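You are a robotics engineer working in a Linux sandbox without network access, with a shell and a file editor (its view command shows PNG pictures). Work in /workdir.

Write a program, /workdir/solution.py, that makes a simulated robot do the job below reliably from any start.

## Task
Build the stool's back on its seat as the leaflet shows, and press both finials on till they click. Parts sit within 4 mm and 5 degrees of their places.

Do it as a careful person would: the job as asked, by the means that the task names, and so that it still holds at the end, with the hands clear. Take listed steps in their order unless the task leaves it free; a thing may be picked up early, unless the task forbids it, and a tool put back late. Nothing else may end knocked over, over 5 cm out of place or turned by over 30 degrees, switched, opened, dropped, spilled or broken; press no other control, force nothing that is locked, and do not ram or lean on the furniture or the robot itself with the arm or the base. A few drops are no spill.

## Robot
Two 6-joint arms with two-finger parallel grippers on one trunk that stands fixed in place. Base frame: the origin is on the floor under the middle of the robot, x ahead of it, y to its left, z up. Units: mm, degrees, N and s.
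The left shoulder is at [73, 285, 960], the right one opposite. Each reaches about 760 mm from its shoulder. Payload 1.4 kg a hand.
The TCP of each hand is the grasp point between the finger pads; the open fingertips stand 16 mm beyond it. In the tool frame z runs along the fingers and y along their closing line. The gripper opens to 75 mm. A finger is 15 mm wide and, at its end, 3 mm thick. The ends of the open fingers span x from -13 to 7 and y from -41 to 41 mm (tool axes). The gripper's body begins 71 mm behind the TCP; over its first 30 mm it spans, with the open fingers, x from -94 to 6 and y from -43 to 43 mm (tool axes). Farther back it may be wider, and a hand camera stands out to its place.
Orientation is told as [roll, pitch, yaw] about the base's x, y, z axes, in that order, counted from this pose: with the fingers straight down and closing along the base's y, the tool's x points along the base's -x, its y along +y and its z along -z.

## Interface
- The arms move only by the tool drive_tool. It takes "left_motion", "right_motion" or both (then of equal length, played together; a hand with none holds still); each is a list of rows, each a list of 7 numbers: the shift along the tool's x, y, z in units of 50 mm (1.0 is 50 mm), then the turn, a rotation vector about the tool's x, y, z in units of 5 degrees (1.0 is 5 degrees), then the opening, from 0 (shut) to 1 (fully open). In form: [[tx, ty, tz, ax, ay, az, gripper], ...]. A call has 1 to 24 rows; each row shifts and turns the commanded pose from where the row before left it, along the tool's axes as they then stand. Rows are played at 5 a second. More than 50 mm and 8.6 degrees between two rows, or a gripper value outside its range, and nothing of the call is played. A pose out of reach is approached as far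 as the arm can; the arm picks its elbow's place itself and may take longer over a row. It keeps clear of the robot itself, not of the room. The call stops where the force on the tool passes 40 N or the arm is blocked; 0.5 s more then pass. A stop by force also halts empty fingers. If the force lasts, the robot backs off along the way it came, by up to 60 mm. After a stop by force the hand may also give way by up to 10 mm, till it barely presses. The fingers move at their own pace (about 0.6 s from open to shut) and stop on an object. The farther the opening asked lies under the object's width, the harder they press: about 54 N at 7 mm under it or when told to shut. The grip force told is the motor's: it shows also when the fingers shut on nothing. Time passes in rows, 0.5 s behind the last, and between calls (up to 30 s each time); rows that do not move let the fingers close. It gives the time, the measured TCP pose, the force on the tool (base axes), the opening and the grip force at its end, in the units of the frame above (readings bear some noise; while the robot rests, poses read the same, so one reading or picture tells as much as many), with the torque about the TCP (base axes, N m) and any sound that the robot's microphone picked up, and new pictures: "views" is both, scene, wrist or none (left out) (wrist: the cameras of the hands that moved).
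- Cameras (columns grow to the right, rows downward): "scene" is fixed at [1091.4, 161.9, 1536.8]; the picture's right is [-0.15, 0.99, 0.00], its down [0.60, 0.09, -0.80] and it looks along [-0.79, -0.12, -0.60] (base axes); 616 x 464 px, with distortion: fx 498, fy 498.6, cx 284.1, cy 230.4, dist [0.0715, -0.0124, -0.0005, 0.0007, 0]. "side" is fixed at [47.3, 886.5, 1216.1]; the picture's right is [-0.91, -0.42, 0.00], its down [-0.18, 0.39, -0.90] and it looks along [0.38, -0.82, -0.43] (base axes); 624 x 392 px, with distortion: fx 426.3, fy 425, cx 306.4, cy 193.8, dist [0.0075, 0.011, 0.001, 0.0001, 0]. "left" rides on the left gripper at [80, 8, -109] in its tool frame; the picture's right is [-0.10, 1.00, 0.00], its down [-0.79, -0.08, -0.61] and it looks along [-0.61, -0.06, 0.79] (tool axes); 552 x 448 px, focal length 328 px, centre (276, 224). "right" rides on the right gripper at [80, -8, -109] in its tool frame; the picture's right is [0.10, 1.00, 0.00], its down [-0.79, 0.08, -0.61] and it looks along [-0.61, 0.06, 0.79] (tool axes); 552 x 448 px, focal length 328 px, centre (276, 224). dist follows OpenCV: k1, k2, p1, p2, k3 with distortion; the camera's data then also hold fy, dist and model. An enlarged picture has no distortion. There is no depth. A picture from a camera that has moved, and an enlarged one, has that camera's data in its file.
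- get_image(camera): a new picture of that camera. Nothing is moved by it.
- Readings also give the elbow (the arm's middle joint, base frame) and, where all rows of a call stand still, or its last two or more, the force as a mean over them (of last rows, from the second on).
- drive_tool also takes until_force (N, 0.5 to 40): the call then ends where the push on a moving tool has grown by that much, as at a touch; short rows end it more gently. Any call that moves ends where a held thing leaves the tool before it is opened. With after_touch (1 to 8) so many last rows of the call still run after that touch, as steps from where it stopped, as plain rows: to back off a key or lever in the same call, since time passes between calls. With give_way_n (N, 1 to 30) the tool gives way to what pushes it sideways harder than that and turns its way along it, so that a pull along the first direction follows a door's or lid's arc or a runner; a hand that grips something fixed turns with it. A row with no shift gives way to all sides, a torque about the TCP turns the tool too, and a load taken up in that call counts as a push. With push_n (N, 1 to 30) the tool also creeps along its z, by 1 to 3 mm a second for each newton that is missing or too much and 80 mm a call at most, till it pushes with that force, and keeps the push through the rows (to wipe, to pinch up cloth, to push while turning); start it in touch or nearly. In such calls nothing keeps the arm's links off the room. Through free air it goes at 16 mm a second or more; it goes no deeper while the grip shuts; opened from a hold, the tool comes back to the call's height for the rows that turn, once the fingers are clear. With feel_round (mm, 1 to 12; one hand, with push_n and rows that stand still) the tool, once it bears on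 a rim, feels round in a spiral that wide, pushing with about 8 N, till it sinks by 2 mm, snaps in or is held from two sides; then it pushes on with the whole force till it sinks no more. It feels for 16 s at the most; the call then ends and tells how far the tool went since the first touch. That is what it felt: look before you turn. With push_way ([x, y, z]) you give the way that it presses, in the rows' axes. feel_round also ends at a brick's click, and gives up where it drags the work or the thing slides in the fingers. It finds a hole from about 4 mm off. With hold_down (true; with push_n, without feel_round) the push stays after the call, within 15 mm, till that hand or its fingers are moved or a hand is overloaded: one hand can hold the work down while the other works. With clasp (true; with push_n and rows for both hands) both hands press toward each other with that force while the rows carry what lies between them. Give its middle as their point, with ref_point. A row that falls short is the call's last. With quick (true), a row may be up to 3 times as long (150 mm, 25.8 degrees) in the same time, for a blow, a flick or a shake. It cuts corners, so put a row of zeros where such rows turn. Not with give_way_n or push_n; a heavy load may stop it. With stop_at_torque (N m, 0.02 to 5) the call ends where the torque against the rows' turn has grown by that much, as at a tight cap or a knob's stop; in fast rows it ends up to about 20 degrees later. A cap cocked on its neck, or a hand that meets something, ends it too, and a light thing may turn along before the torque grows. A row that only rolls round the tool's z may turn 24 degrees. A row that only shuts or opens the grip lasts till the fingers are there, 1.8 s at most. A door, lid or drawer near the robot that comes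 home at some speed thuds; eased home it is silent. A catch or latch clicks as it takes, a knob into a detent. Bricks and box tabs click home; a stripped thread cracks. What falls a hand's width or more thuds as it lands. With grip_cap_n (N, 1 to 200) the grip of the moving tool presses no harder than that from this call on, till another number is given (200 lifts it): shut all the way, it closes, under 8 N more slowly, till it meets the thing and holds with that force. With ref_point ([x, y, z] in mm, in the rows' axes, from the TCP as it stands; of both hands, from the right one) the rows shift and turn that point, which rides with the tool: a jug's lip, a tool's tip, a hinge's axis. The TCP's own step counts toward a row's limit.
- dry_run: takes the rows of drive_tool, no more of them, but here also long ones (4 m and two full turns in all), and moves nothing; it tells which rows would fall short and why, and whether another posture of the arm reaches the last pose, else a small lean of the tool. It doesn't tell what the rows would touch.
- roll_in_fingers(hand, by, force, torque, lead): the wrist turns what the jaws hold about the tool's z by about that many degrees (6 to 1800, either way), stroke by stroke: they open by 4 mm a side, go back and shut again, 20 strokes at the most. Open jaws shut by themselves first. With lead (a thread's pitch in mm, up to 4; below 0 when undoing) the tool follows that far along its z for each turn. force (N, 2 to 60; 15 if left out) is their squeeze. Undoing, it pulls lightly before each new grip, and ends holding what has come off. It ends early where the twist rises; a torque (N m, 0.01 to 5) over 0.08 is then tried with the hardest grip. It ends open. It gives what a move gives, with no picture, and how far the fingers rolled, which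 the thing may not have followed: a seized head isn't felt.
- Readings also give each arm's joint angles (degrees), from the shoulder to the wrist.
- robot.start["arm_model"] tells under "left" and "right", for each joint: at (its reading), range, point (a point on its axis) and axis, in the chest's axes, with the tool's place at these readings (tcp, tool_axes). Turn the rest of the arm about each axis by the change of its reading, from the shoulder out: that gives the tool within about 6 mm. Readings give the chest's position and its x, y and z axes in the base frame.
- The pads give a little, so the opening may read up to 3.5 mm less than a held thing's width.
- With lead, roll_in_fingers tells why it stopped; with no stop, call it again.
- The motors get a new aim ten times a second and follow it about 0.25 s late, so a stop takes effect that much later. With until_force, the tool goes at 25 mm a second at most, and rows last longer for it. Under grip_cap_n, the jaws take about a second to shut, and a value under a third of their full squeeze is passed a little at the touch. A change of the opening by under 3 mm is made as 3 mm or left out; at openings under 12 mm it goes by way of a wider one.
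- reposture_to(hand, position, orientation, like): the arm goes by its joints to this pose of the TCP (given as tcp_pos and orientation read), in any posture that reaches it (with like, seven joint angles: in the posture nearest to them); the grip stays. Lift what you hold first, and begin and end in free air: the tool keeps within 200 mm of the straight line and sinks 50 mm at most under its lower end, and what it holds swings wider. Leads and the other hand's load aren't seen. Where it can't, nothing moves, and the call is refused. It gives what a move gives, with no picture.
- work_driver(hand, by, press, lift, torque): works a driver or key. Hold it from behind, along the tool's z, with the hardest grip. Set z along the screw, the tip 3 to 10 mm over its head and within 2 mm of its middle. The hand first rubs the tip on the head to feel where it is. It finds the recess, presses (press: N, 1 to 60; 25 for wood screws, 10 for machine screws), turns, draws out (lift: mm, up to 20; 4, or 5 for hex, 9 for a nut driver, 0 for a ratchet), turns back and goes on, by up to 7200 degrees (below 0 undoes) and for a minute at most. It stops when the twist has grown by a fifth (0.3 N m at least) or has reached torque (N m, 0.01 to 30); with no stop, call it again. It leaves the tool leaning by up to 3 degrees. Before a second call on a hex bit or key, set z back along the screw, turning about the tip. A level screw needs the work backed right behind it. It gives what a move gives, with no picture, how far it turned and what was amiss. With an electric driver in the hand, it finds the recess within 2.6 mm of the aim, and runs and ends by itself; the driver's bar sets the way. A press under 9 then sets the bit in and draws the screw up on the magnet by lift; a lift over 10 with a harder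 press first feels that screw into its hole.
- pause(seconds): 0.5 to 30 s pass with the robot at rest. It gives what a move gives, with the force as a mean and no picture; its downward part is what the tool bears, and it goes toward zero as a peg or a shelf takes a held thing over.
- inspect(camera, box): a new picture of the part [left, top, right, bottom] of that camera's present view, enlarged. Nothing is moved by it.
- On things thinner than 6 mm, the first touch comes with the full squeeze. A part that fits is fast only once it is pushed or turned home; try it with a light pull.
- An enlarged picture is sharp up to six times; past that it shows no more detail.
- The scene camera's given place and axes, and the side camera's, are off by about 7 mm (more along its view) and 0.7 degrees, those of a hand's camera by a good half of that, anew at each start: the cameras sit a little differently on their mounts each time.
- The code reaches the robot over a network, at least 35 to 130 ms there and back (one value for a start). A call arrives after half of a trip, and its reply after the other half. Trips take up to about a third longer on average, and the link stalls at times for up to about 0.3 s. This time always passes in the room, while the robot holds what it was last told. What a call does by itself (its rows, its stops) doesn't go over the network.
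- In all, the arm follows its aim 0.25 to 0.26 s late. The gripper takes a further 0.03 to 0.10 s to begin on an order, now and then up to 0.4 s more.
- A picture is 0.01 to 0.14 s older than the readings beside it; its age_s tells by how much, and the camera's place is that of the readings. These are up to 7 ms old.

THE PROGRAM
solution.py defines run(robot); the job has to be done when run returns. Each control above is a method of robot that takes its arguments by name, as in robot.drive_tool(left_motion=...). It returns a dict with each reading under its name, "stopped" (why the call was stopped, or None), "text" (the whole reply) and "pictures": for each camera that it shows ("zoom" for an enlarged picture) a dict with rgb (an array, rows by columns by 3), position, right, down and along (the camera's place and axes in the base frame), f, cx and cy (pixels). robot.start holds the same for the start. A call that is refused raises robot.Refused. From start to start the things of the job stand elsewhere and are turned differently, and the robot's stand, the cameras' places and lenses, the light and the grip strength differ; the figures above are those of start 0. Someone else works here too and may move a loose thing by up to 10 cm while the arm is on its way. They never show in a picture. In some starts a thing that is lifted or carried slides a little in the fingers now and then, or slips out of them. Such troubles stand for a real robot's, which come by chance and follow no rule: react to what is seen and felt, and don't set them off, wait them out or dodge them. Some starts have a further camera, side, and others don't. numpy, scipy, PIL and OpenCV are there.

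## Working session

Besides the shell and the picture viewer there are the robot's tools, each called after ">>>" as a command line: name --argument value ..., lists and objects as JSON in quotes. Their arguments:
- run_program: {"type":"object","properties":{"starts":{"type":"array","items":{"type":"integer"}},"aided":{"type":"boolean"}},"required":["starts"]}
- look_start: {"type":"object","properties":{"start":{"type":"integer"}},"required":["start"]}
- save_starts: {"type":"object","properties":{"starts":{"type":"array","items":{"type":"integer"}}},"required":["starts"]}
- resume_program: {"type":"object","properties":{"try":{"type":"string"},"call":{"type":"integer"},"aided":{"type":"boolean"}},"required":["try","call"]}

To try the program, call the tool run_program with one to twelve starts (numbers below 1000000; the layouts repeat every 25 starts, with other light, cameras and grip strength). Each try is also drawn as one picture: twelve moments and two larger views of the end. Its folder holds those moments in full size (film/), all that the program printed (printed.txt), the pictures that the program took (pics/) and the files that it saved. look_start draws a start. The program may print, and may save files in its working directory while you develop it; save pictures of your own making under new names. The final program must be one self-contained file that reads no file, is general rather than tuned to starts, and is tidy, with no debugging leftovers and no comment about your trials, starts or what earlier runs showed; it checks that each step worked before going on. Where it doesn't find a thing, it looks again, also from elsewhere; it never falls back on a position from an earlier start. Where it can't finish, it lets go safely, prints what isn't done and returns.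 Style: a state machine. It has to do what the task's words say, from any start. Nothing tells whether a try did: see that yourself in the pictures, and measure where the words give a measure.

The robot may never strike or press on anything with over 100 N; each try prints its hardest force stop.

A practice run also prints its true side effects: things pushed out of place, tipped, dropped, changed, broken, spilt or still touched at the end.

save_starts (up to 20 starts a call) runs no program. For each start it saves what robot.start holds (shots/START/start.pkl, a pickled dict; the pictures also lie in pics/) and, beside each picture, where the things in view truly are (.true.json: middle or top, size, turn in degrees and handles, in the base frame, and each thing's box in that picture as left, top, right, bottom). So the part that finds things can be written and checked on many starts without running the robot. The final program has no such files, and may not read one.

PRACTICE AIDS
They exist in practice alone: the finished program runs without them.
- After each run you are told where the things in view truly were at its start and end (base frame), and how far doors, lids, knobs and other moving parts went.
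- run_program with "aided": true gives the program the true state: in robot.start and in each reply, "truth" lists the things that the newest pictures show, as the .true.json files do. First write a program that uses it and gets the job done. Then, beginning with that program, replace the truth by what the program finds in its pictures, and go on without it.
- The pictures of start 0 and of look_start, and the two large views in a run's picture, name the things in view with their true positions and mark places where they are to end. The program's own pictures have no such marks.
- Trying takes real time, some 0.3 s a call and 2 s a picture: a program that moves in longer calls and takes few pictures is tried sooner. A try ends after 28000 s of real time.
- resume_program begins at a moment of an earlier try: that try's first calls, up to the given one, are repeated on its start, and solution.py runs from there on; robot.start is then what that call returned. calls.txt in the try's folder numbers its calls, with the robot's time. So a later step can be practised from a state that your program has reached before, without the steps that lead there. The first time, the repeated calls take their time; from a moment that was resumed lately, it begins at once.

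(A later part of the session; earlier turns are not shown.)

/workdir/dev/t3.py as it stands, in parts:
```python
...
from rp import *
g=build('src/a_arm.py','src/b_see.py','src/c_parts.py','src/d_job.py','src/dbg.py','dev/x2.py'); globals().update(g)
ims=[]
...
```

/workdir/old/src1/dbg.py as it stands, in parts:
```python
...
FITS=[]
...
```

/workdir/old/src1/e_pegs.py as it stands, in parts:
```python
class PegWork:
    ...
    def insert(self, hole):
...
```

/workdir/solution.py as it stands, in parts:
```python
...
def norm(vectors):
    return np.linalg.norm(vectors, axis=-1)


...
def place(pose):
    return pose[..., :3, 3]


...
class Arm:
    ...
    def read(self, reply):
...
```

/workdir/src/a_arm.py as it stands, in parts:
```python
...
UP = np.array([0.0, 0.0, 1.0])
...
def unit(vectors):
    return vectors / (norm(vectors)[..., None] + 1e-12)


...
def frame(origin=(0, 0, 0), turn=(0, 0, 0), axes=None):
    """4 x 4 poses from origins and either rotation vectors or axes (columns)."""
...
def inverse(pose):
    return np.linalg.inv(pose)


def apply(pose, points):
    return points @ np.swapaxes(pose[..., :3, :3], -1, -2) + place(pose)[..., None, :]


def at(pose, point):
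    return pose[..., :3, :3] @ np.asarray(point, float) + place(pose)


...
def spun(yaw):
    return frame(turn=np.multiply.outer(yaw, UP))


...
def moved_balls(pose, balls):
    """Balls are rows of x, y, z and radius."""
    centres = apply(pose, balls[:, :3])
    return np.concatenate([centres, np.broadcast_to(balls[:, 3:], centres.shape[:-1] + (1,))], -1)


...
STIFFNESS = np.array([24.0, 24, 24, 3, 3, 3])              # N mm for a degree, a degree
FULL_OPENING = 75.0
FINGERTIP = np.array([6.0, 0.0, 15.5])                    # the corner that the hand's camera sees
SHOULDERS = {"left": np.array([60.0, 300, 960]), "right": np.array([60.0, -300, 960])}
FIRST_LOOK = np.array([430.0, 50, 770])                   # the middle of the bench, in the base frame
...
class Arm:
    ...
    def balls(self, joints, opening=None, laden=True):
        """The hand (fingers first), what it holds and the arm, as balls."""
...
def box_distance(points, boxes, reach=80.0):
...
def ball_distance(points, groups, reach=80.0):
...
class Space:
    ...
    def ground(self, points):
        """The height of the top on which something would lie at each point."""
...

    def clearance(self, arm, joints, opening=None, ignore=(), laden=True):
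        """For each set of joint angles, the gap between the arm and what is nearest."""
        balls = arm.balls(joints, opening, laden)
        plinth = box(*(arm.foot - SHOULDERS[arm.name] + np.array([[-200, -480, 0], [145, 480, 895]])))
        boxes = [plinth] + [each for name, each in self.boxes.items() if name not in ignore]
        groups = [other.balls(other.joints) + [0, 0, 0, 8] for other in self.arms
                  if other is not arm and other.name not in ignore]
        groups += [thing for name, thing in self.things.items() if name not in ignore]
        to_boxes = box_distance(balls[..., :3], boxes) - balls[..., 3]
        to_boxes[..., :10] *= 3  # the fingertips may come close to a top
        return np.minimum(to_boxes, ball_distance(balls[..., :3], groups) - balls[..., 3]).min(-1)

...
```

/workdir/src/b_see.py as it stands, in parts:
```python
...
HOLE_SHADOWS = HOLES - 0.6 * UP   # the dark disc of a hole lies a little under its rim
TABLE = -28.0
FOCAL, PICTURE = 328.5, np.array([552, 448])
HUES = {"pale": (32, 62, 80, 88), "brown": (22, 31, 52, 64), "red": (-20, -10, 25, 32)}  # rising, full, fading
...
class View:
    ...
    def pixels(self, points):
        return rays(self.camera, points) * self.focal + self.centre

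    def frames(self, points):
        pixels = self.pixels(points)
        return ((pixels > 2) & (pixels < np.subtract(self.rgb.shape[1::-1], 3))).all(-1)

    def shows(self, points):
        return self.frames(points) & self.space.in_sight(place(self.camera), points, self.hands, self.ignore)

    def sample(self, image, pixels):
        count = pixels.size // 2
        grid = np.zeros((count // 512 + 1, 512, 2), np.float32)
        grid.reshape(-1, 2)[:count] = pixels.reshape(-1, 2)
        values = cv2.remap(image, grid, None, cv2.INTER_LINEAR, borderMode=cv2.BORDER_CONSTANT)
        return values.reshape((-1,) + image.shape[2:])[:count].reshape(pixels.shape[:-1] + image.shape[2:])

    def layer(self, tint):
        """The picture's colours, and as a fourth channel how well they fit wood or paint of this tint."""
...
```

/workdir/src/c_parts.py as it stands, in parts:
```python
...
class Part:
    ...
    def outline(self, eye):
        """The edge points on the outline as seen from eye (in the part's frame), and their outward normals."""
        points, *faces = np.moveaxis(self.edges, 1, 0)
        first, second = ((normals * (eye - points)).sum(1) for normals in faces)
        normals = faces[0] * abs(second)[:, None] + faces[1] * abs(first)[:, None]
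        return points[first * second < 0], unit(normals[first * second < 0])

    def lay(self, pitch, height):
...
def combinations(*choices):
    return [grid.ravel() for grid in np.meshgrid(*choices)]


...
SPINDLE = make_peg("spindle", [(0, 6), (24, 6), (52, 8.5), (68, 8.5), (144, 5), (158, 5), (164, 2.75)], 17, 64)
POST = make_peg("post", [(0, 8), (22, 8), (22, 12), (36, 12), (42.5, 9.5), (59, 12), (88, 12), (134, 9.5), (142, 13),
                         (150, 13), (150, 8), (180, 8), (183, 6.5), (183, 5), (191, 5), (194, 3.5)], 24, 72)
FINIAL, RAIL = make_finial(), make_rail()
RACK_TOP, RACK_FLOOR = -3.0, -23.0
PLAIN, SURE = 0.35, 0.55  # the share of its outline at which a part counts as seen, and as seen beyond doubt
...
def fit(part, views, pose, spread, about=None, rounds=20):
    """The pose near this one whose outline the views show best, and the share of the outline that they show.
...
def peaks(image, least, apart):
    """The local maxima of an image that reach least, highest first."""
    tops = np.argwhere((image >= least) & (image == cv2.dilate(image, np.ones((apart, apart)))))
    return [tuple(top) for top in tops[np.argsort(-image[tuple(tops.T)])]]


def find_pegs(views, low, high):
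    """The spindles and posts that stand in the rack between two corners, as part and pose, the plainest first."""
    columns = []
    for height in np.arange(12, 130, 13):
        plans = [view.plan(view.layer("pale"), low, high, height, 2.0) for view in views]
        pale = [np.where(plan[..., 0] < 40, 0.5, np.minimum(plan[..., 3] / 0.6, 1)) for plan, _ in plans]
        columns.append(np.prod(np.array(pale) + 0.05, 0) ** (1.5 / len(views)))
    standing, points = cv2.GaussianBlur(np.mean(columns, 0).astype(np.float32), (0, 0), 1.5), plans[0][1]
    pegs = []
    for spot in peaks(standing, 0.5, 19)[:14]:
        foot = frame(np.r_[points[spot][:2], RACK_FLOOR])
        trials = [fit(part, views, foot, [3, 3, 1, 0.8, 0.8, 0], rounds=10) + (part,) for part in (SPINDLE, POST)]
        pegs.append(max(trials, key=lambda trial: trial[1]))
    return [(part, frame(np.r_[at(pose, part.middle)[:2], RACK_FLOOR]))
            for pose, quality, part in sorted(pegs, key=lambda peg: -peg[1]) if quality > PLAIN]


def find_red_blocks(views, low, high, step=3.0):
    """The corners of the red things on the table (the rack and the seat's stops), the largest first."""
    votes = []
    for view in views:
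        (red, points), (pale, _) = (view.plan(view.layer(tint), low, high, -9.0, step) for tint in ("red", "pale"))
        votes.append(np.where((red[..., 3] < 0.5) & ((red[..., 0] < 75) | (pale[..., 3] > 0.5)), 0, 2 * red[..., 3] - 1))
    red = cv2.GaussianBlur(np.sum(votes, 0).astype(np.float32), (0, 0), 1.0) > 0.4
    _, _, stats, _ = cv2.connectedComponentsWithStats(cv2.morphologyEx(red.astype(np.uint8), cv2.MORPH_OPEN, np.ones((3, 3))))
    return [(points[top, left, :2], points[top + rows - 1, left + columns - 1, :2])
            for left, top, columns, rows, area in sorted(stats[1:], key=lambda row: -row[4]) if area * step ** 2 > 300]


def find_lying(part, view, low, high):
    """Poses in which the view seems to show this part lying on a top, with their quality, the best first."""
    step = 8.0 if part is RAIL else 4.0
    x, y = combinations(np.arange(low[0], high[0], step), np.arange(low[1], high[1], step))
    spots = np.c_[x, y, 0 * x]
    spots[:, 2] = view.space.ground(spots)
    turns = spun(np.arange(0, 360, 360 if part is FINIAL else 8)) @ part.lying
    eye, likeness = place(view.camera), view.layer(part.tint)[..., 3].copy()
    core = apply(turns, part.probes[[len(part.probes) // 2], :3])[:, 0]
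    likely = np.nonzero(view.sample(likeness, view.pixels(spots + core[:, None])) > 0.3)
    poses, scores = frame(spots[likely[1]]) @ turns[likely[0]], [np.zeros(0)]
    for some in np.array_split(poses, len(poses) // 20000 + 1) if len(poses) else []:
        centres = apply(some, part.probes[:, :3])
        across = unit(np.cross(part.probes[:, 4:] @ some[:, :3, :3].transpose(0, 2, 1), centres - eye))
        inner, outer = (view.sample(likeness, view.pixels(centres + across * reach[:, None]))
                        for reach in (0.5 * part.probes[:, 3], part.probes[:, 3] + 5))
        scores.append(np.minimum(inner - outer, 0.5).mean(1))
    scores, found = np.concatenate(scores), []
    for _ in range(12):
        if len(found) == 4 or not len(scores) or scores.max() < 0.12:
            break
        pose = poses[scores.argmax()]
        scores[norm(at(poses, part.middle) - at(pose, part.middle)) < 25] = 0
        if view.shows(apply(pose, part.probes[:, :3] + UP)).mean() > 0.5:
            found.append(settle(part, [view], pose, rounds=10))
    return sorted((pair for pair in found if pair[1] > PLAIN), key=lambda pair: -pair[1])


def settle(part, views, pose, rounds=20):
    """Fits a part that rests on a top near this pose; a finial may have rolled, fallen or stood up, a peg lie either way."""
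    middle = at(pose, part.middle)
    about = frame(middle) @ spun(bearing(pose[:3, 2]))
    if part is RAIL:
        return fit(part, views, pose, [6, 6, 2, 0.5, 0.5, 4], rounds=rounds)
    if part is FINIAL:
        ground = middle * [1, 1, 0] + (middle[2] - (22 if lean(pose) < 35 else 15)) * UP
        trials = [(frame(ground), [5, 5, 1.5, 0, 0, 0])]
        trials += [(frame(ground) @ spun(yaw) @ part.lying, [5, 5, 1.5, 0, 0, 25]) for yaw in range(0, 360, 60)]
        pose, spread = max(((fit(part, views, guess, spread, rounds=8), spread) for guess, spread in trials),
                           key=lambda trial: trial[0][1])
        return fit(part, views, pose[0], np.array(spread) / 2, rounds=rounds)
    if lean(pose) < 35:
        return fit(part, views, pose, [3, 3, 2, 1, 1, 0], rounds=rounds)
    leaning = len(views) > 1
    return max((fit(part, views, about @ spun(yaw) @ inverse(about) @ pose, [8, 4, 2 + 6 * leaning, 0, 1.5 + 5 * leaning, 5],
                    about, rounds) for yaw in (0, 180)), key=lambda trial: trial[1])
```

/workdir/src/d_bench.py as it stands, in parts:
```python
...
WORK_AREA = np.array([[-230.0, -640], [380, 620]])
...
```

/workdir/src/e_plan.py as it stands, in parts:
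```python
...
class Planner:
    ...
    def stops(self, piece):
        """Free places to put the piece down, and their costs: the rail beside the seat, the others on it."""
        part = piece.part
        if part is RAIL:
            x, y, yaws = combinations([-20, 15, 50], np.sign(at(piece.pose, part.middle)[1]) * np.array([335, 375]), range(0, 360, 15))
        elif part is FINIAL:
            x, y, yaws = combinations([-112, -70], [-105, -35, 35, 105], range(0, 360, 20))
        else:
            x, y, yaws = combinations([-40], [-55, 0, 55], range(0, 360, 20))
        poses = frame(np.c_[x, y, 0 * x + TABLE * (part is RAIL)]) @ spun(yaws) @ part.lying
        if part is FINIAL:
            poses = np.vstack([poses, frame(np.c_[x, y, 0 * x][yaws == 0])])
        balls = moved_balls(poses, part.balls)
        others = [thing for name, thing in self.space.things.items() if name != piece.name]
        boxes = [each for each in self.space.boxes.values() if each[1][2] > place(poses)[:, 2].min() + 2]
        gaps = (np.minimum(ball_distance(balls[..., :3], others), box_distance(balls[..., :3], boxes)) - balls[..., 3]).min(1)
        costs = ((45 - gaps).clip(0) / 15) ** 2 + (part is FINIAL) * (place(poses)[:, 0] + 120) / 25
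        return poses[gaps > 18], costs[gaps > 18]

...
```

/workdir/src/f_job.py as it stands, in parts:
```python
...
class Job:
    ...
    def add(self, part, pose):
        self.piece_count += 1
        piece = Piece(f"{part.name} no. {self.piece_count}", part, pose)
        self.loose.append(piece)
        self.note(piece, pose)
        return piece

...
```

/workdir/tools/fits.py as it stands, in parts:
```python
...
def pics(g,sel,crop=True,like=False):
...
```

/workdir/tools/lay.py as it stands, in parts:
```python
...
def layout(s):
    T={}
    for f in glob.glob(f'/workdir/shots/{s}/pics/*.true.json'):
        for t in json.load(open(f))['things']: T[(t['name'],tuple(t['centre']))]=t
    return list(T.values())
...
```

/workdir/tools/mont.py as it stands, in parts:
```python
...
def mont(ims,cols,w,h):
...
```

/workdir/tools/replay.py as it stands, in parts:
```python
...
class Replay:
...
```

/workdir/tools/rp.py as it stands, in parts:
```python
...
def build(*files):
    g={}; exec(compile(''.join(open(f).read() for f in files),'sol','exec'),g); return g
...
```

View /workdir/tmp/a.png

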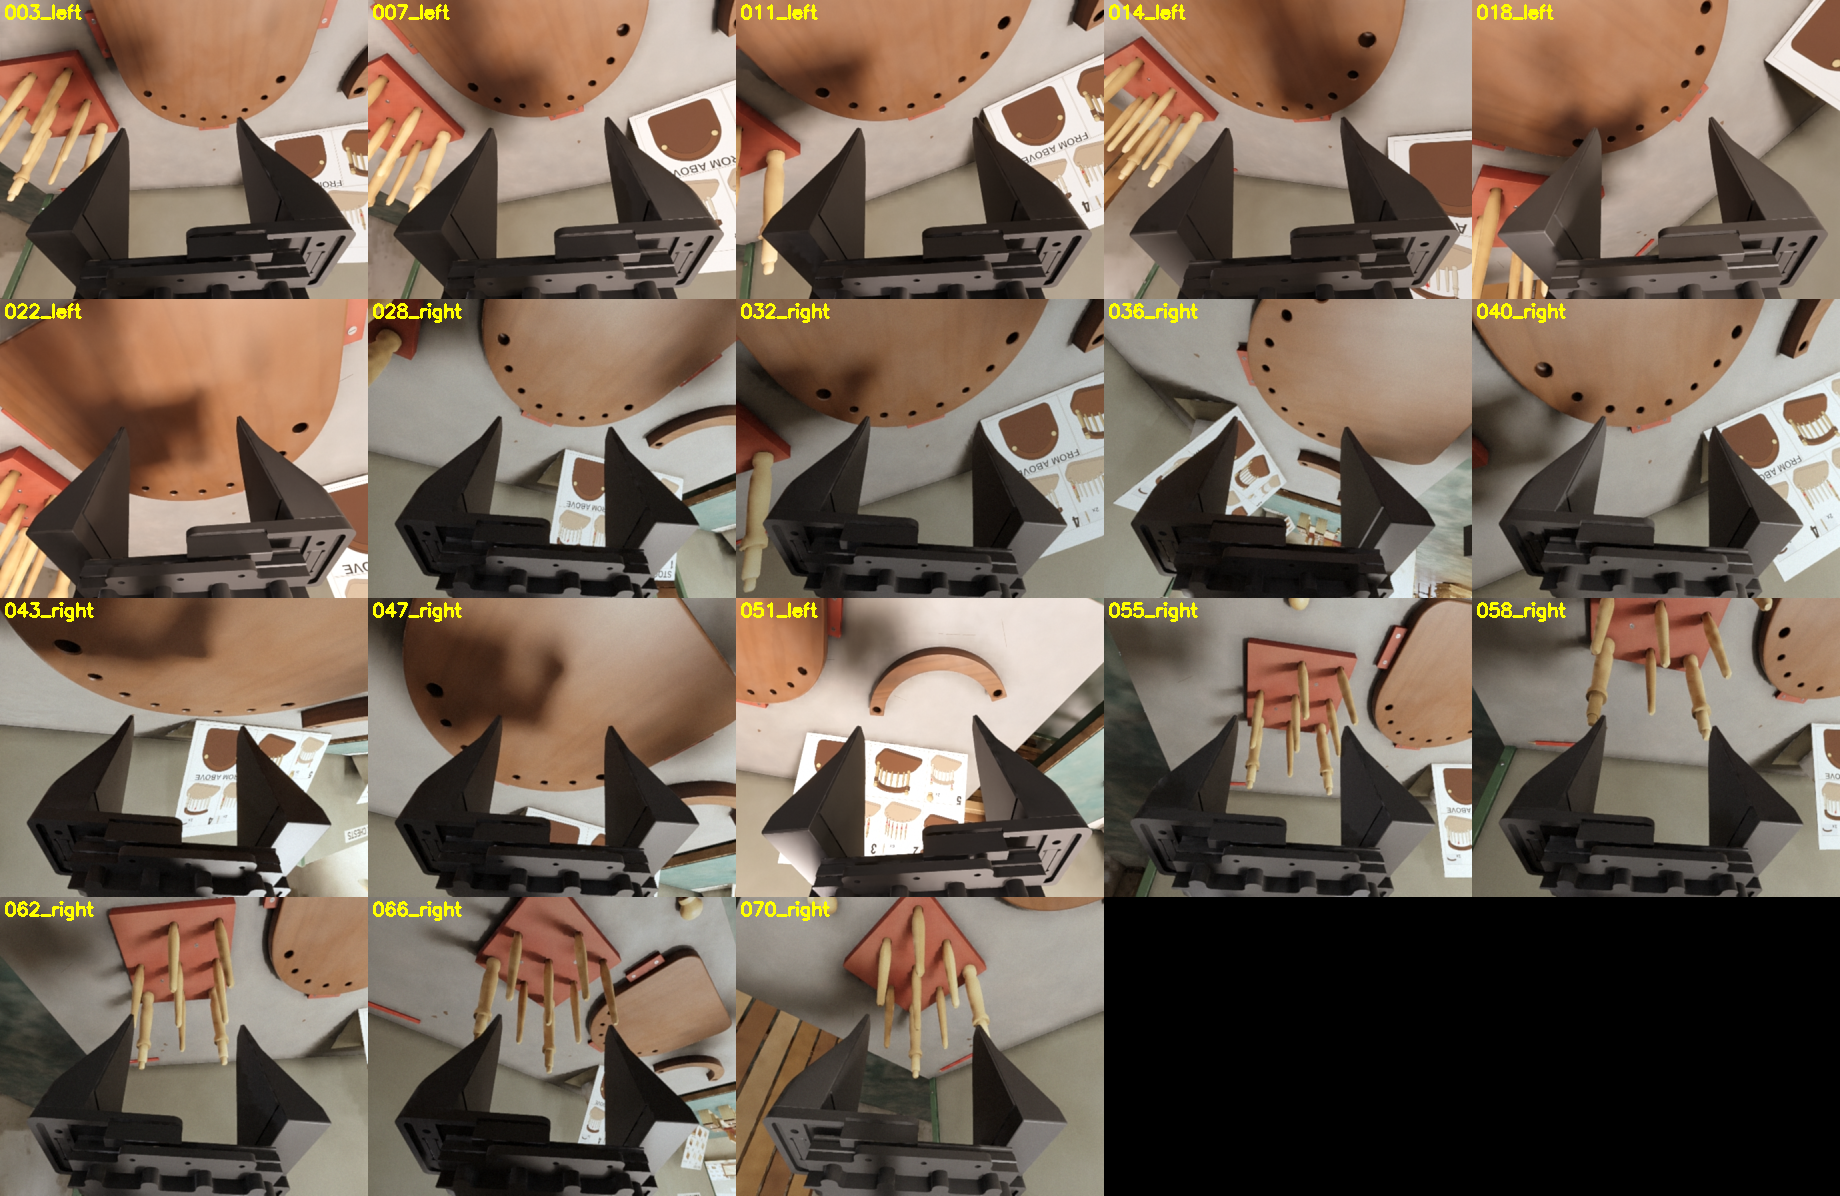

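```bash
cd /workdir && cat > tools/cache.py <<'E'
"""cache.py RUN...: replays learn + survey pictures and keeps job and views"""
import sys; sys.path.insert(0,'/workdir/tools')
from fits import *; from lay import layout
import pickle,os
SRC=lambda: sorted(glob.glob('/workdir/src/[a-y]_*.py'))+['/workdir/src/dbg.py']
def truth(D):
    T=layout(int(D.split('start')[1])%25); seat=np.array([t['centre'] for t in T if 'seat' in t['name']][0])
    return [(t['name'].split()[-1],(np.array(t['centre'])-seat+[7.5,0,0])[:2],t['yaw']) for t in T]
def make(D):
    g=build(D+'/solution.py') if os.path.exists(D+'/solution.py') else build(*SRC())
    class Got(BaseException): pass
    keep={}
    def find_pegs(views,low,high): keep['rack']=(len(views),low,high); raise Got
    g['find_pegs']=find_pegs
    with contextlib.redirect_stdout(io.StringIO()):
        try: g['run'](Replay(D))
        except Got: pass
    job=g['JOB'][0]; job.rack=keep['rack']
    for v in job.views: v.layers={}
    open('/workdir/cache/'+D.split('/')[-1],'wb').write(g['dump'](job))
def get(g,name):
    class R: start={}; n=0
    return g['load'](open('/workdir/cache/'+name,'rb').read(),R())
if __name__=='__main__':
    for D in sys.argv[1:]: make(D)
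E
mkdir -p cache; ls runs/014_start13; export OMP_NUM_THREADS=1; time python tools/cache.py runs/014_start*; ls -la cache
cat > dev/t11.py <<'E'
import sys; sys.path.insert(0,'tools')
from cache import *
g=build(*SRC()); globals().update({k:v for k,v in g.items() if k[0]!='_' and k not in('load','dump')})
job=get(g,'014_start13'); n,low,high=job.rack; views=job.views[-n:]
g['KEEP']=2
t=time.time(); P=find_pegs(views,low,high); print(time.time()-t)
for f in FITS: print(f[0].name,place(f[2]),place(f[3][0]),round(f[3][1],2))
bad=[f for f in FITS if norm(place(f[2])[:2]-[123,-255])<15]; g['FITS']=bad
cv2.imwrite('tmp/a.png',mont(pics(g,lambda n:True),3,448,448))
E
rm -f tmp/a.png; python dev/t11.py
```

```text
calls.txt
film
film.png
log.pkl
pics
printed.txt
solution.py
total 41572
drwxr-xr-x  2 agent agent     4096 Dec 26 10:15 .
drwxr-xr-x 13 agent agent     4096 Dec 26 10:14 ..
-rw-r--r--  1 agent agent 11244274 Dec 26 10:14 014_start0
-rw-r--r--  1 agent agent 11518370 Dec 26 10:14 014_start13
-rw-r--r--  1 agent agent  9865429 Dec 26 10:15 014_start20
-rw-r--r--  1 agent agent  9923645 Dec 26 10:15 014_start5
3.9851083755493164
spindle [ 123. -395.  -23.] [ 121.8 -394.6  -23. ] 0.66
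post [ 123. -395.  -23.] [ 125.1 -394.8  -22.2] 0.87
spindle [ 121. -257.  -23.] [ 120.5 -258.2  -21.5] 0.87
post [ 121. -257.  -23.] [ 123.4 -254.6  -24.2] 0.83
spindle [  53. -323.  -23.] [  53.4 -324.3  -22.5] 0.74
post [  53. -323.  -23.] [  58.5 -328.5  -24.2] 0.58
spindle [ -17. -323.  -23.] [ -17.  -325.1  -24.3] 0.92
post [ -17. -323.  -23.] [ -16.5 -330.3  -22.3] 0.48
spindle [ -17. -255.  -23.] [ -18.9 -255.3  -22.3] 0.96
post [ -17. -255.  -23.] [ -14.8 -257.9  -21.5] 0.48
spindle [  53. -395.  -23.] [  52.3 -395.4  -23.8] 0.91
post [  53. -395.  -23.] [  57.2 -396.5  -21.6] 0.38
spindle [ 123. -325.  -23.] [ 122.7 -326.   -24.5] 0.95
post [ 123. -325.  -23.] [ 123.6 -328.2  -21.5] 0.43
spindle [  51. -255.  -23.] [  53.6 -254.6  -24.8] 0.92
post [  51. -255.  -23.] [  58.8 -253.9  -22.9] 0.46
real	0m26.801s
user	0m22.727s
sys	0m4.145s
```

View /workdir/tmp/a.png

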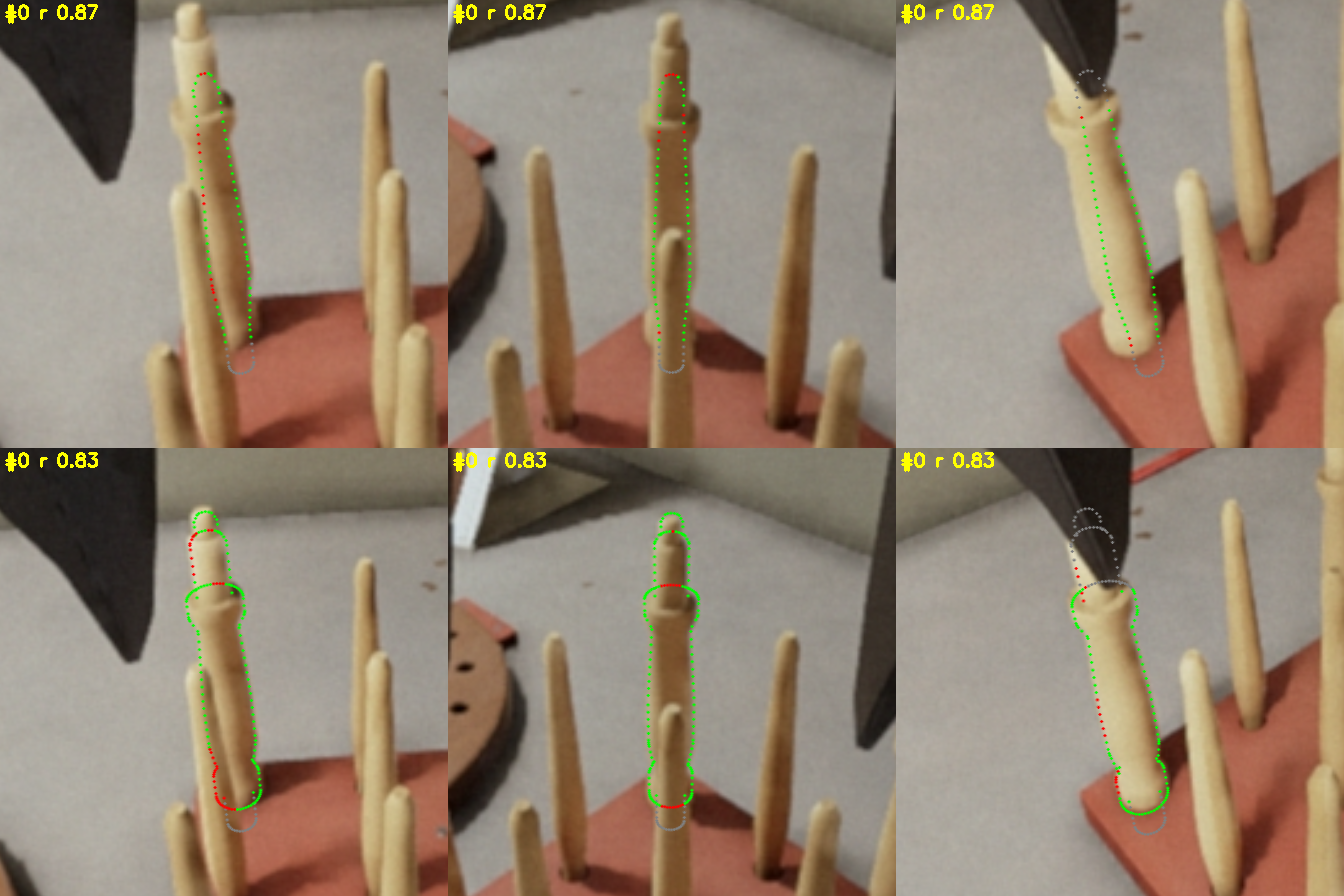

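```bash
cd /workdir && python - <<'E'
p='src/c_parts.py'; s=open(p).read()
a=s.index('    pegs = []\n    for spot in peaks(standing'); b=s.index('def find_red_blocks')
s=s[:a]+'''    feet = [frame(np.r_[points[spot][:2], RACK_FLOOR]) for spot in peaks(standing, 0.5, 19)[:14]]
    pegs = []
    for part, count, least in ((POST, 2, SURE), (SPINDLE, 6, PLAIN)):
        fits = [fit(part, views, foot, [3, 3, 1, 0.8, 0.8, 0], rounds=10) for foot in feet]
        best = [k for k in np.argsort([-quality for _, quality in fits])[:count] if fits[k][1] > least]
        pegs += [(part, frame(np.r_[at(fits[k][0], part.middle)[:2], RACK_FLOOR])) for k in best]
        feet = [foot for k, foot in enumerate(feet) if k not in best]
    return pegs


'''+s[b:]
s=s.replace("stand in the rack between two corners, as part and pose, the plainest first.","stand in the rack between two corners, as part and pose.")
a=s.index('def find_lying('); b=s.index('def settle(')
s=s[:a]+'''def likely_poses(part, view, low, high):
    """Poses in which the part might lie on a top between two corners, and how well their slices match the view."""
    step = 8.0 if part is RAIL else 4.0
    x, y = combinations(np.arange(low[0], high[0], step), np.arange(low[1], high[1], step))
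    spots = np.c_[x, y, 0 * x]
    spots[:, 2] = view.space.ground(spots)
    turns = spun(np.arange(0, 360, 360 if part is FINIAL else 8)) @ part.lying
    eye, likeness = place(view.camera), view.layer(part.tint)[..., 3].copy()
    core = apply(turns, part.probes[[len(part.probes) // 2], :3])[:, 0]
    likely = np.nonzero(view.sample(likeness, view.pixels(spots + core[:, None])) > 0.3)
    poses, scores = frame(spots[likely[1]]) @ turns[likely[0]], []
    for some in np.array_split(poses, len(poses) // 20000 + 1):
        centres = apply(some, part.probes[:, :3])
        across = unit(np.cross(part.probes[:, 4:] @ some[:, :3, :3].transpose(0, 2, 1), centres - eye))
        inner, outer = (view.sample(likeness, view.pixels(centres + across * reach[:, None]))
                        for reach in (0.5 * part.probes[:, 3], part.probes[:, 3] + 5))
        scores.append(np.minimum(inner - outer, 0.5).mean(1))
    scores = np.concatenate(scores)
    return poses[scores > 0.05], scores[scores > 0.05]


def find_lying(part, views, low, high):
    """Poses in which the views agree that this part lies on a top, with their quality, the best first."""
    tables = [likely_poses(part, view, low, high) for view in views]
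    middles = [at(poses, part.middle) for poses, _ in tables]
    guesses = []
    for (poses, scores), own in zip(tables, middles):
        left = scores.copy()
        for _ in range(5):
            if left.max(initial=0) < 0.15:
                break
            pose, middle = poses[left.argmax()], own[left.argmax()]
            left[norm(own - middle) < 25] = 0
            marks = apply(pose, part.probes[:, :3]) + 0.6 * part.probes[:, 3:4] * UP
            opinions = [(others[norm(theirs - middle) < 14].max(initial=0), norm(place(view.camera) - middle), view)
                        for view, (_, others), theirs in zip(views, tables, middles) if view.shows(marks).mean() > 0.7]
            if opinions:
                support = sum(score for score, _, _ in opinions) / (len(opinions) + 0.3)
                guesses.append((support, pose, max(opinions, key=lambda opinion: opinion[0] - opinion[1] / 2000)[2]))
    found = []
    for support, pose, view in sorted(guesses, key=lambda guess: -guess[0]):
        if support > 0.12 and len(found) < 4 and all(norm(at(pose, part.middle) - at(other, part.middle)) > 25 for other, _ in found):
            found.append(settle(part, [view], pose, rounds=10))
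            print('   lying', part.name, at(found[-1][0], part.middle), 'support %.2f q %.2f' % (support, found[-1][1]))
    return [pair for pair in found if pair[1] > PLAIN]


'''+s[b:]
open(p,'w').write(s)
E
cat > dev/t12.py <<'E'
import sys; sys.path.insert(0,'tools')
from cache import *
g=build(*SRC()); globals().update({k:v for k,v in g.items() if k[0]!='_' and k not in('load','dump')})
for name in sys.argv[1:]:
    job=get(g,name); n,low,high=job.rack; views=job.views[-n:]
    print(name,[(a,b.astype(int).tolist(),int(c)) for a,b,c in truth(name) if a in('rail','finial')])
    t=time.time(); P=find_pegs(views,low,high); print(*['%s %s'%(p.name[0],place(q)[:2].round()) for p,q in P])
    for p,q in P: job.add(p,q)
    for part in (RAIL,FINIAL): find_lying(part,job.views,*WORK_AREA); print('  t %.1f'%(time.time()-t))
E
export OMP_NUM_THREADS=1; python dev/t12.py 014_start0 014_start13 > tmp/o1 2>&1 & OMP_NUM_THREADS=1 python dev/t12.py 014_start5 014_start20 > tmp/o2 2>&1; wait; cat tmp/o1 tmp/o2
```

```text
014_start0 [('rail', [6, 319], 154), ('finial', [66, -513], -75), ('finial', [-119, -359], 82)]
p [ 124. -395.] p [ 123. -254.] s [  53. -395.] s [ -17. -325.] s [ 123. -324.] s [ -18. -253.] s [  52. -324.] s [  53. -254.]
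   lying rail [  6.5 323.3 -13.6] support 0.36 q 0.93
   lying rail [ 40.7 314.6 -13.7] support 0.32 q 0.59
   lying rail [ 63.4 316.5 -13.3] support 0.29 q 0.54
   lying rail [-20.9 344.8 -12.9] support 0.25 q 0.61
  t 20.5
   lying finial [ 119.  -246.5   10.2] support 0.42 q 0.84
   lying finial [  51.1 -256.6   10.5] support 0.42 q 0.45
   lying finial [ -11.6 -254.8   10.7] support 0.35 q 0.64
   lying finial [  -4.3 -344.    18.6] support 0.35 q 0.71
  t 25.7
014_start13 [('rail', [0, 356], 118), ('finial', [-113, -344], -146), ('finial', [-159, -230], -95)]
p [ 124. -395.] p [ 123. -255.] s [ -18. -254.] s [ 123. -325.] s [  52. -255.] s [  53. -395.] s [ -17. -325.] s [  53. -324.]
   lying rail [ -4.2 358.4 -16.1] support 0.31 q 0.93
   lying rail [ 16.7 334.9 -14.8] support 0.26 q 0.62
   lying rail [-10.1 368.2 -10.2] support 0.26 q 0.85
   lying rail [ 51.3 316.4 -10.6] support 0.24 q 0.55
  t 19.2
   lying finial [  -2.7 -263.9   11.9] support 0.43 q 0.65
   lying finial [ 134.  -255.9   12.3] support 0.40 q 0.60
   lying finial [264.  117.1  -3.1] support 0.38 q 0.76
   lying finial [  -5.8 -306.8   18.8] support 0.37 q 0.60
  t 24.2
014_start5 [('rail', [79, 321], -36), ('finial', [206, -60], 156), ('finial', [-140, -248], -105)]
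p [ 125. -396.] p [ 124. -253.] s [  54. -395.] s [ -17. -325.] s [ -16. -254.] s [ 126. -324.] s [  54. -324.] s [  54. -254.]
   lying rail [ 75.6 326.8 -15.2] support 0.34 q 0.95
   lying rail [ 91.6 311.  -14.2] support 0.32 q 0.73
   lying rail [ 58.8 325.9 -10.4] support 0.30 q 0.82
   lying rail [102.3 291.6 -13.5] support 0.30 q 0.62
  t 19.5
   lying finial [210.3 -64.3 -12. ] support 0.43 q 0.77
   lying finial [ 120.6 -251.7   10. ] support 0.41 q 0.80
   lying finial [  52.8 -255.9   18.6] support 0.39 q 0.74
   lying finial [ -19.1 -257.8   18.8] support 0.37 q 0.54
  t 24.4
014_start20 [('rail', [-14, 393], 69), ('finial', [285, -356], 121), ('finial', [-84, -436], -136)]
p [ 120. -253.] p [ 121. -395.] s [  50. -254.] s [ -21. -324.] s [ 121. -325.] s [ -21. -254.] s [  50. -395.] s [  50. -324.]
   lying rail [-17.7 400.  -11.9] support 0.35 q 0.94
   lying rail [-22.8 368.4 -13.9] support 0.34 q 0.73
   lying rail [ -0.7 426.7 -10.3] support 0.32 q 0.67
   lying rail [-23.2 358.7 -12.6] support 0.32 q 0.63
  t 19.4
   lying finial [ 122.8 -250.1    8.2] support 0.44 q 0.56
   lying finial [ -86.4 -439.3  -13.8] support 0.41 q 0.95
   lying finial [  74.4 -377.5   13.5] support 0.34 q 0.65
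   lying finial [ -13.9 -271.    12.2] support 0.31 q 0.65
  t 24.4
```

```bash
cd /workdir && python - <<'E'
p='src/c_parts.py'; s=open(p).read()
s=s.replace('''    scores = np.concatenate(scores)
    return poses[scores > 0.05], scores[scores > 0.05]
''','''    scores = np.concatenate(scores)
    poses, scores = poses[scores > 0.05], scores[scores > 0.05]
    free = view.space.gap(moved_balls(poses, part.balls), view.ignore) > -5
    return poses[free], scores[free]
''')
open(p,'w').write(s)
p='src/a_arm.py'; s=open(p).read()
s=s.replace('''    def clearance(self, arm''','''    def gap(self, balls, ignore=()):
        """For each set of balls that lies on a top, its distance from what stands beside it."""
        things = [thing for name, thing in self.things.items() if name not in ignore]
        boxes = [each for name, each in self.boxes.items() if name not in ("table", "unseen left", "unseen right")]
        to_boxes = box_distance(balls[..., :3], boxes)
        to_boxes[self.ground(balls[..., :3]) > TABLE] = np.inf
        return (np.minimum(to_boxes, ball_distance(balls[..., :3], things)) - balls[..., 3]).min(-1)

    def clearance(self, arm''')
s=s.replace('''FULL_OPENING = 75.0
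''','''FULL_OPENING = 75.0
TABLE = -28.0
''')
open(p,'w').write(s)
p='src/b_see.py'; s=open(p).read()
s=s.replace("TABLE = -28.0\n","")
open(p,'w').write(s)
p='src/e_plan.py'; s=open(p).read()
a=s.index("        balls = moved_balls(poses, part.balls)\n"); b=s.index("        costs = ((45 - gaps)")
s=s[:a]+"        gaps = self.space.gap(moved_balls(poses, part.balls), [piece.name])\n"+s[b:]
open(p,'w').write(s)
E
export OMP_NUM_THREADS=1; python dev/t12.py 014_start0 014_start13 > tmp/o1 2>&1 & OMP_NUM_THREADS=1 python dev/t12.py 014_start5 014_start20 > tmp/o2 2>&1; wait; cat tmp/o1 tmp/o2 | grep -v 'lying rail'
```

```text
014_start0 [('rail', [6, 319], 154), ('finial', [66, -513], -75), ('finial', [-119, -359], 82)]
p [ 124. -395.] p [ 123. -254.] s [  53. -395.] s [ -17. -325.] s [ 123. -324.] s [ -18. -253.] s [  52. -324.] s [  53. -254.]
  t 19.8
   lying finial [  61.4 -519.9  -12.7] support 0.31 q 0.91
   lying finial [283.5  57.2 -12. ] support 0.26 q 0.71
   lying finial [ 120.8 -236.4   13.5] support 0.25 q 0.88
   lying finial [-29.8 308.2 -13.7] support 0.25 q 0.59
  t 24.8
014_start13 [('rail', [0, 356], 118), ('finial', [-113, -344], -146), ('finial', [-159, -230], -95)]
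p [ 124. -395.] p [ 123. -255.] s [ -18. -254.] s [ 123. -325.] s [  52. -255.] s [  53. -395.] s [ -17. -325.] s [  53. -324.]
  t 19.4
   lying finial [  85.6 -407.4   11.6] support 0.25 q 0.81
   lying finial [ -11.  -289.6   21.2] support 0.24 q 0.67
   lying finial [-33.1 347.6 -13.9] support 0.19 q 0.42
   lying finial [112.5  36.9  13.8] support 0.18 q 0.45
  t 24.4
014_start5 [('rail', [79, 321], -36), ('finial', [206, -60], 156), ('finial', [-140, -248], -105)]
p [ 125. -396.] p [ 124. -253.] s [  54. -395.] s [ -17. -325.] s [ -16. -254.] s [ 126. -324.] s [  54. -324.] s [  54. -254.]
  t 19.1
   lying finial [210.3 -64.3 -12. ] support 0.43 q 0.77
   lying finial [171.3 247.1 -15.8] support 0.31 q 0.79
   lying finial [174.6 256.7 -17.1] support 0.30 q 0.82
   lying finial [186.8 272.6 -13.7] support 0.26 q 0.55
  t 24.2
014_start20 [('rail', [-14, 393], 69), ('finial', [285, -356], 121), ('finial', [-84, -436], -136)]
p [ 120. -253.] p [ 121. -395.] s [  50. -254.] s [ -21. -324.] s [ 121. -325.] s [ -21. -254.] s [  50. -395.] s [  50. -324.]
  t 18.9
   lying finial [ -86.5 -438.9  -13.3] support 0.41 q 0.95
   lying finial [ 287.7 -362.8   -9.6] support 0.29 q 0.95
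   lying finial [ 273.1 -362.7  -12.5] support 0.26 q 0.95
   lying finial [  69.3 -118.4   13.9] support 0.22 q 0.51
  t 24.2
```

```bash
cd /workdir && cat > dev/t13.py <<'E'
import sys; sys.path.insert(0,'tools')
from cache import *
g=build(*SRC()); globals().update({k:v for k,v in g.items() if k[0]!='_' and k not in('load','dump')})
ims=[]
_settle=settle
def settle2(*a,**k):
    g['KEEP']=2; r=_settle(*a,**k); g['FITS']=g['FITS'][-1:]; ims.extend(pics(g,lambda n:True)); ims[-1]=(ims[-1][0],ims[-1][1]+str(place(r[0]).astype(int))); return r
for name in sys.argv[1:]:
    job=get(g,name); n,low,high=job.rack; views=job.views[-n:]
    P=find_pegs(views,low,high)
    for p,q in P: job.add(p,q)
    g['settle']=settle2
    find_lying(FINIAL,job.views,*WORK_AREA)
cv2.imwrite('tmp/a.png',mont(ims,4,330,330))
E
rm -f tmp/a.png; python dev/t13.py 014_start0 014_start13 014_start5 014_start20 >/dev/null
```

```text
(no output)
```

View /workdir/tmp/a.png

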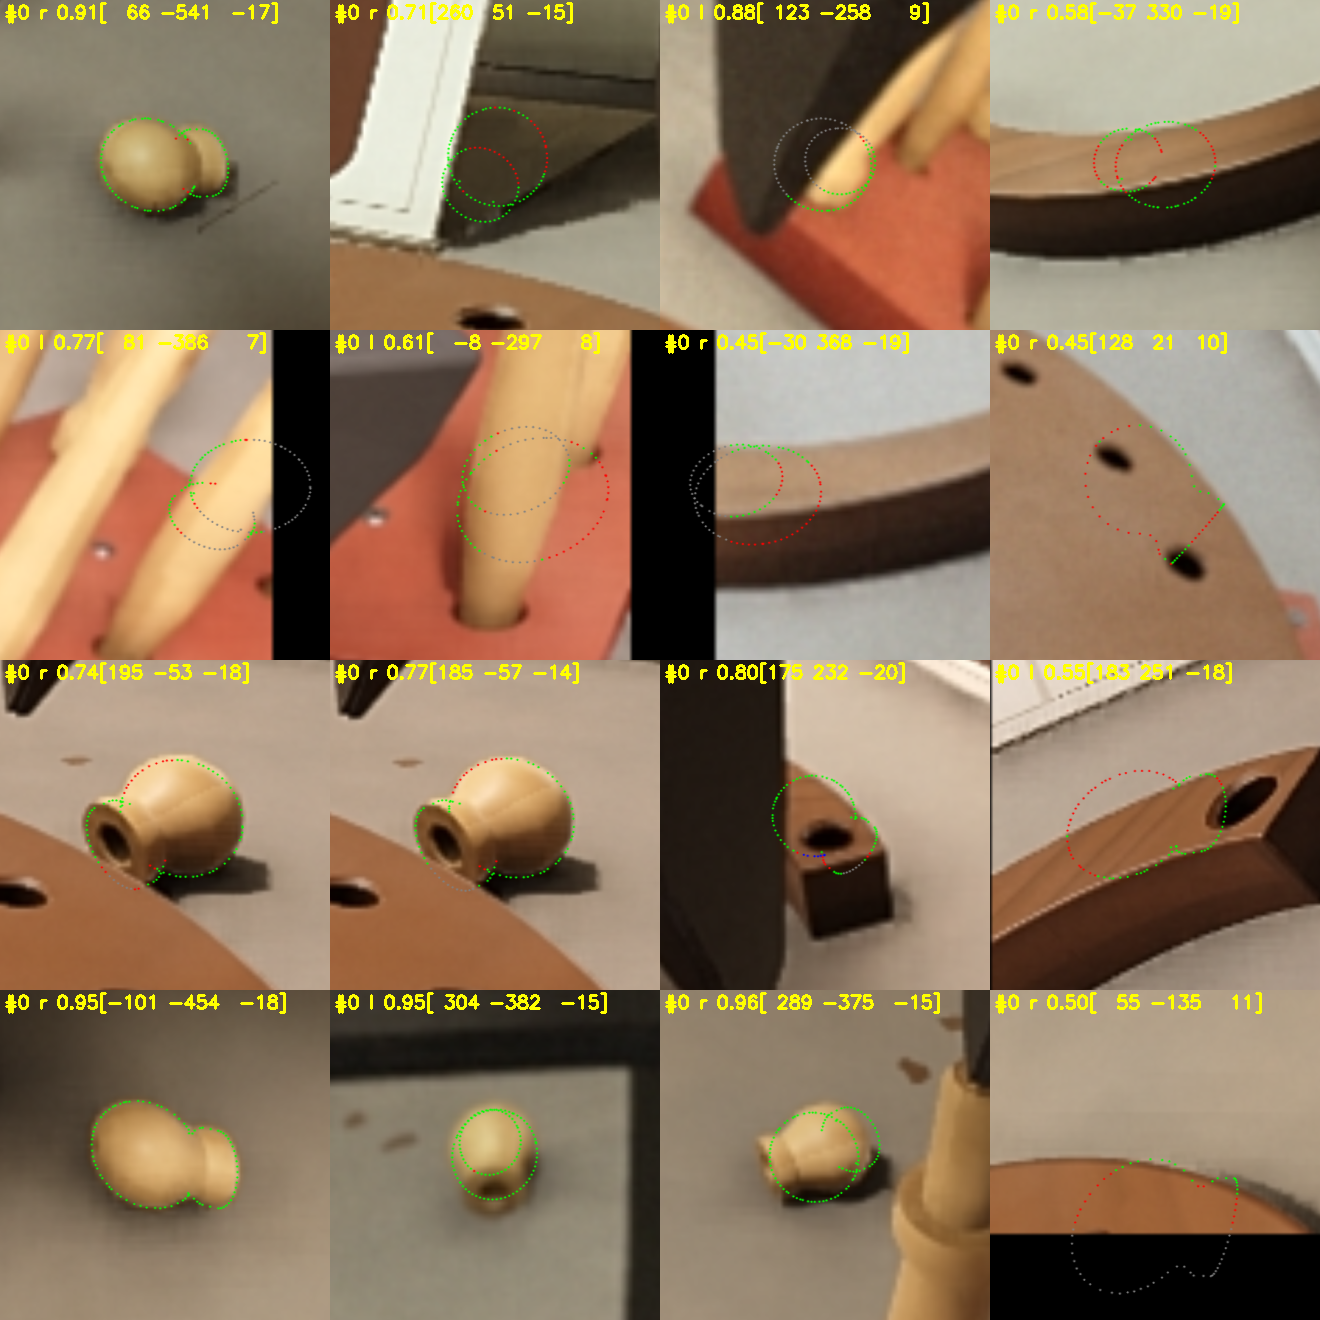

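```bash
cd /workdir && python - <<'E'
p='src/c_parts.py'; s=open(p).read()
s=s.replace('''        return points[first * second < 0], unit(normals[first * second < 0])
''','''        points, normals = points[first * second < 0], unit(normals[first * second < 0])
        if self is FINIAL:  # its collar may be in line with its ball
            free = norm(np.cross(self.middle - points, unit(eye - points))) > 13.8
            points, normals = points[free], normals[free]
        return points, normals
''')
s=s.replace('''    eye, likeness = place(view.camera), view.layer(part.tint)[..., 3].copy()
''','''    eye, (red, _, _, likeness) = place(view.camera), cv2.split(view.layer(part.tint))
    if part.turned:
        likeness *= np.clip(4 * (red / (cv2.blur(red, (61, 61)) + 1) - 0.7), 0, 1)
''')
s=s.replace('''            marks = apply(pose, part.probes[:, :3]) + 0.6 * part.probes[:, 3:4] * UP
''','')
s=s.replace("for view, (_, others), theirs in zip(views, tables, middles) if view.shows(marks).mean() > 0.7]",
 "for view, (_, others), theirs in zip(views, tables, middles) if share_shown(part, view, pose) > 0.7]")
s=s.replace('''def likely_poses(''','''def share_shown(part, view, pose):
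    if not view.frames(at(pose, part.middle)[None])[0]:
        return 0.0
    return view.shows(apply(pose, part.outline(place(inverse(pose) @ view.camera))[0][::3])).mean()


def likely_poses(''')
open(p,'w').write(s)
p='dev/t12.py'; s=open(p).read()
s=s.replace("    for part in (RAIL,FINIAL): find_lying(part,job.views,*WORK_AREA); print('  t %.1f'%(time.time()-t))","    R=find_lying(RAIL,job.views[12:],*WORK_AREA); job.add(RAIL,R[0][0]); find_lying(FINIAL,job.views,*WORK_AREA); print('  t %.1f'%(time.time()-t))")
open(p,'w').write(s)
E
export OMP_NUM_THREADS=1; python dev/t12.py 014_start0 014_start13 > tmp/o1 2>&1 & OMP_NUM_THREADS=1 python dev/t12.py 014_start5 014_start20 > tmp/o2 2>&1; wait; cat tmp/o1 tmp/o2 | grep -v '^p '
```

```text
014_start0 [('rail', [6, 319], 154), ('finial', [66, -513], -75), ('finial', [-119, -359], 82)]
   lying rail [  7.9 322.6 -15.3] support 0.38 q 0.95
   lying rail [ -6.6 332.  -14. ] support 0.37 q 0.73
   lying rail [-29.2 355.8 -13.3] support 0.32 q 0.58
   lying rail [ 30.9 315.8 -12.8] support 0.30 q 0.64
   lying finial [  61.1 -519.7  -12.4] support 0.33 q 0.92
   lying finial [ 146.  -348.8   13.2] support 0.25 q 0.62
   lying finial [  70.4 -421.3   11.2] support 0.25 q 0.76
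   lying finial [117.3   2.9  15.1] support 0.23 q 0.49
  t 13.1
014_start13 [('rail', [0, 356], 118), ('finial', [-113, -344], -146), ('finial', [-159, -230], -95)]
   lying rail [ -6.2 362.6 -14. ] support 0.38 q 0.96
   lying rail [ -6.1 362.  -16. ] support 0.38 q 0.96
   lying rail [  1.3 350.6 -13.3] support 0.38 q 0.78
   lying rail [-15.9 396.3 -12.9] support 0.35 q 0.69
   lying finial [ 160.9 -327.2  -17.3] support 0.31 q 0.70
   lying finial [ 153.  -342.1   10.4] support 0.29 q 0.70
   lying finial [  -1.7 -264.7   11. ] support 0.26 q 0.64
   lying finial [120.4   9.   14.6] support 0.23 q 0.42
  t 12.8
014_start5 [('rail', [79, 321], -36), ('finial', [206, -60], 156), ('finial', [-140, -248], -105)]
   lying rail [ 75.2 327.  -14.5] support 0.32 q 0.95
   lying rail [ 98.3 296.6 -11.7] support 0.31 q 0.62
   lying rail [ 20.9 343.4 -12.5] support 0.30 q 0.61
   lying rail [ 47.  303.9 -13.6] support 0.23 q 0.77
   lying finial [210.7 -61.7 -13.6] support 0.35 q 0.71
   lying finial [  66.3 -409.3   10.6] support 0.29 q 0.76
   lying finial [ 124.8 -249.4   12.3] support 0.25 q 0.83
   lying finial [  -5.  -265.5   10.9] support 0.22 q 0.68
  t 12.7
014_start20 [('rail', [-14, 393], 69), ('finial', [285, -356], 121), ('finial', [-84, -436], -136)]
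   lying rail [-23.2 368.1 -12.9] support 0.39 q 0.68
   lying rail [-19.  341.  -13.6] support 0.37 q 0.56
   lying rail [-11.  412.7 -12.9] support 0.32 q 0.76
   lying rail [-17.4 332.5 -11.1] support 0.30 q 0.53
   lying finial [ -86.7 -438.1  -12.6] support 0.38 q 0.95
   lying finial [  80.2 -408.9   11.7] support 0.35 q 0.75
   lying finial [ 274.9 -369.   -13.6] support 0.30 q 0.91
   lying finial [115.3  -2.9  15.9] support 0.24 q 0.45
  t 13.3
```

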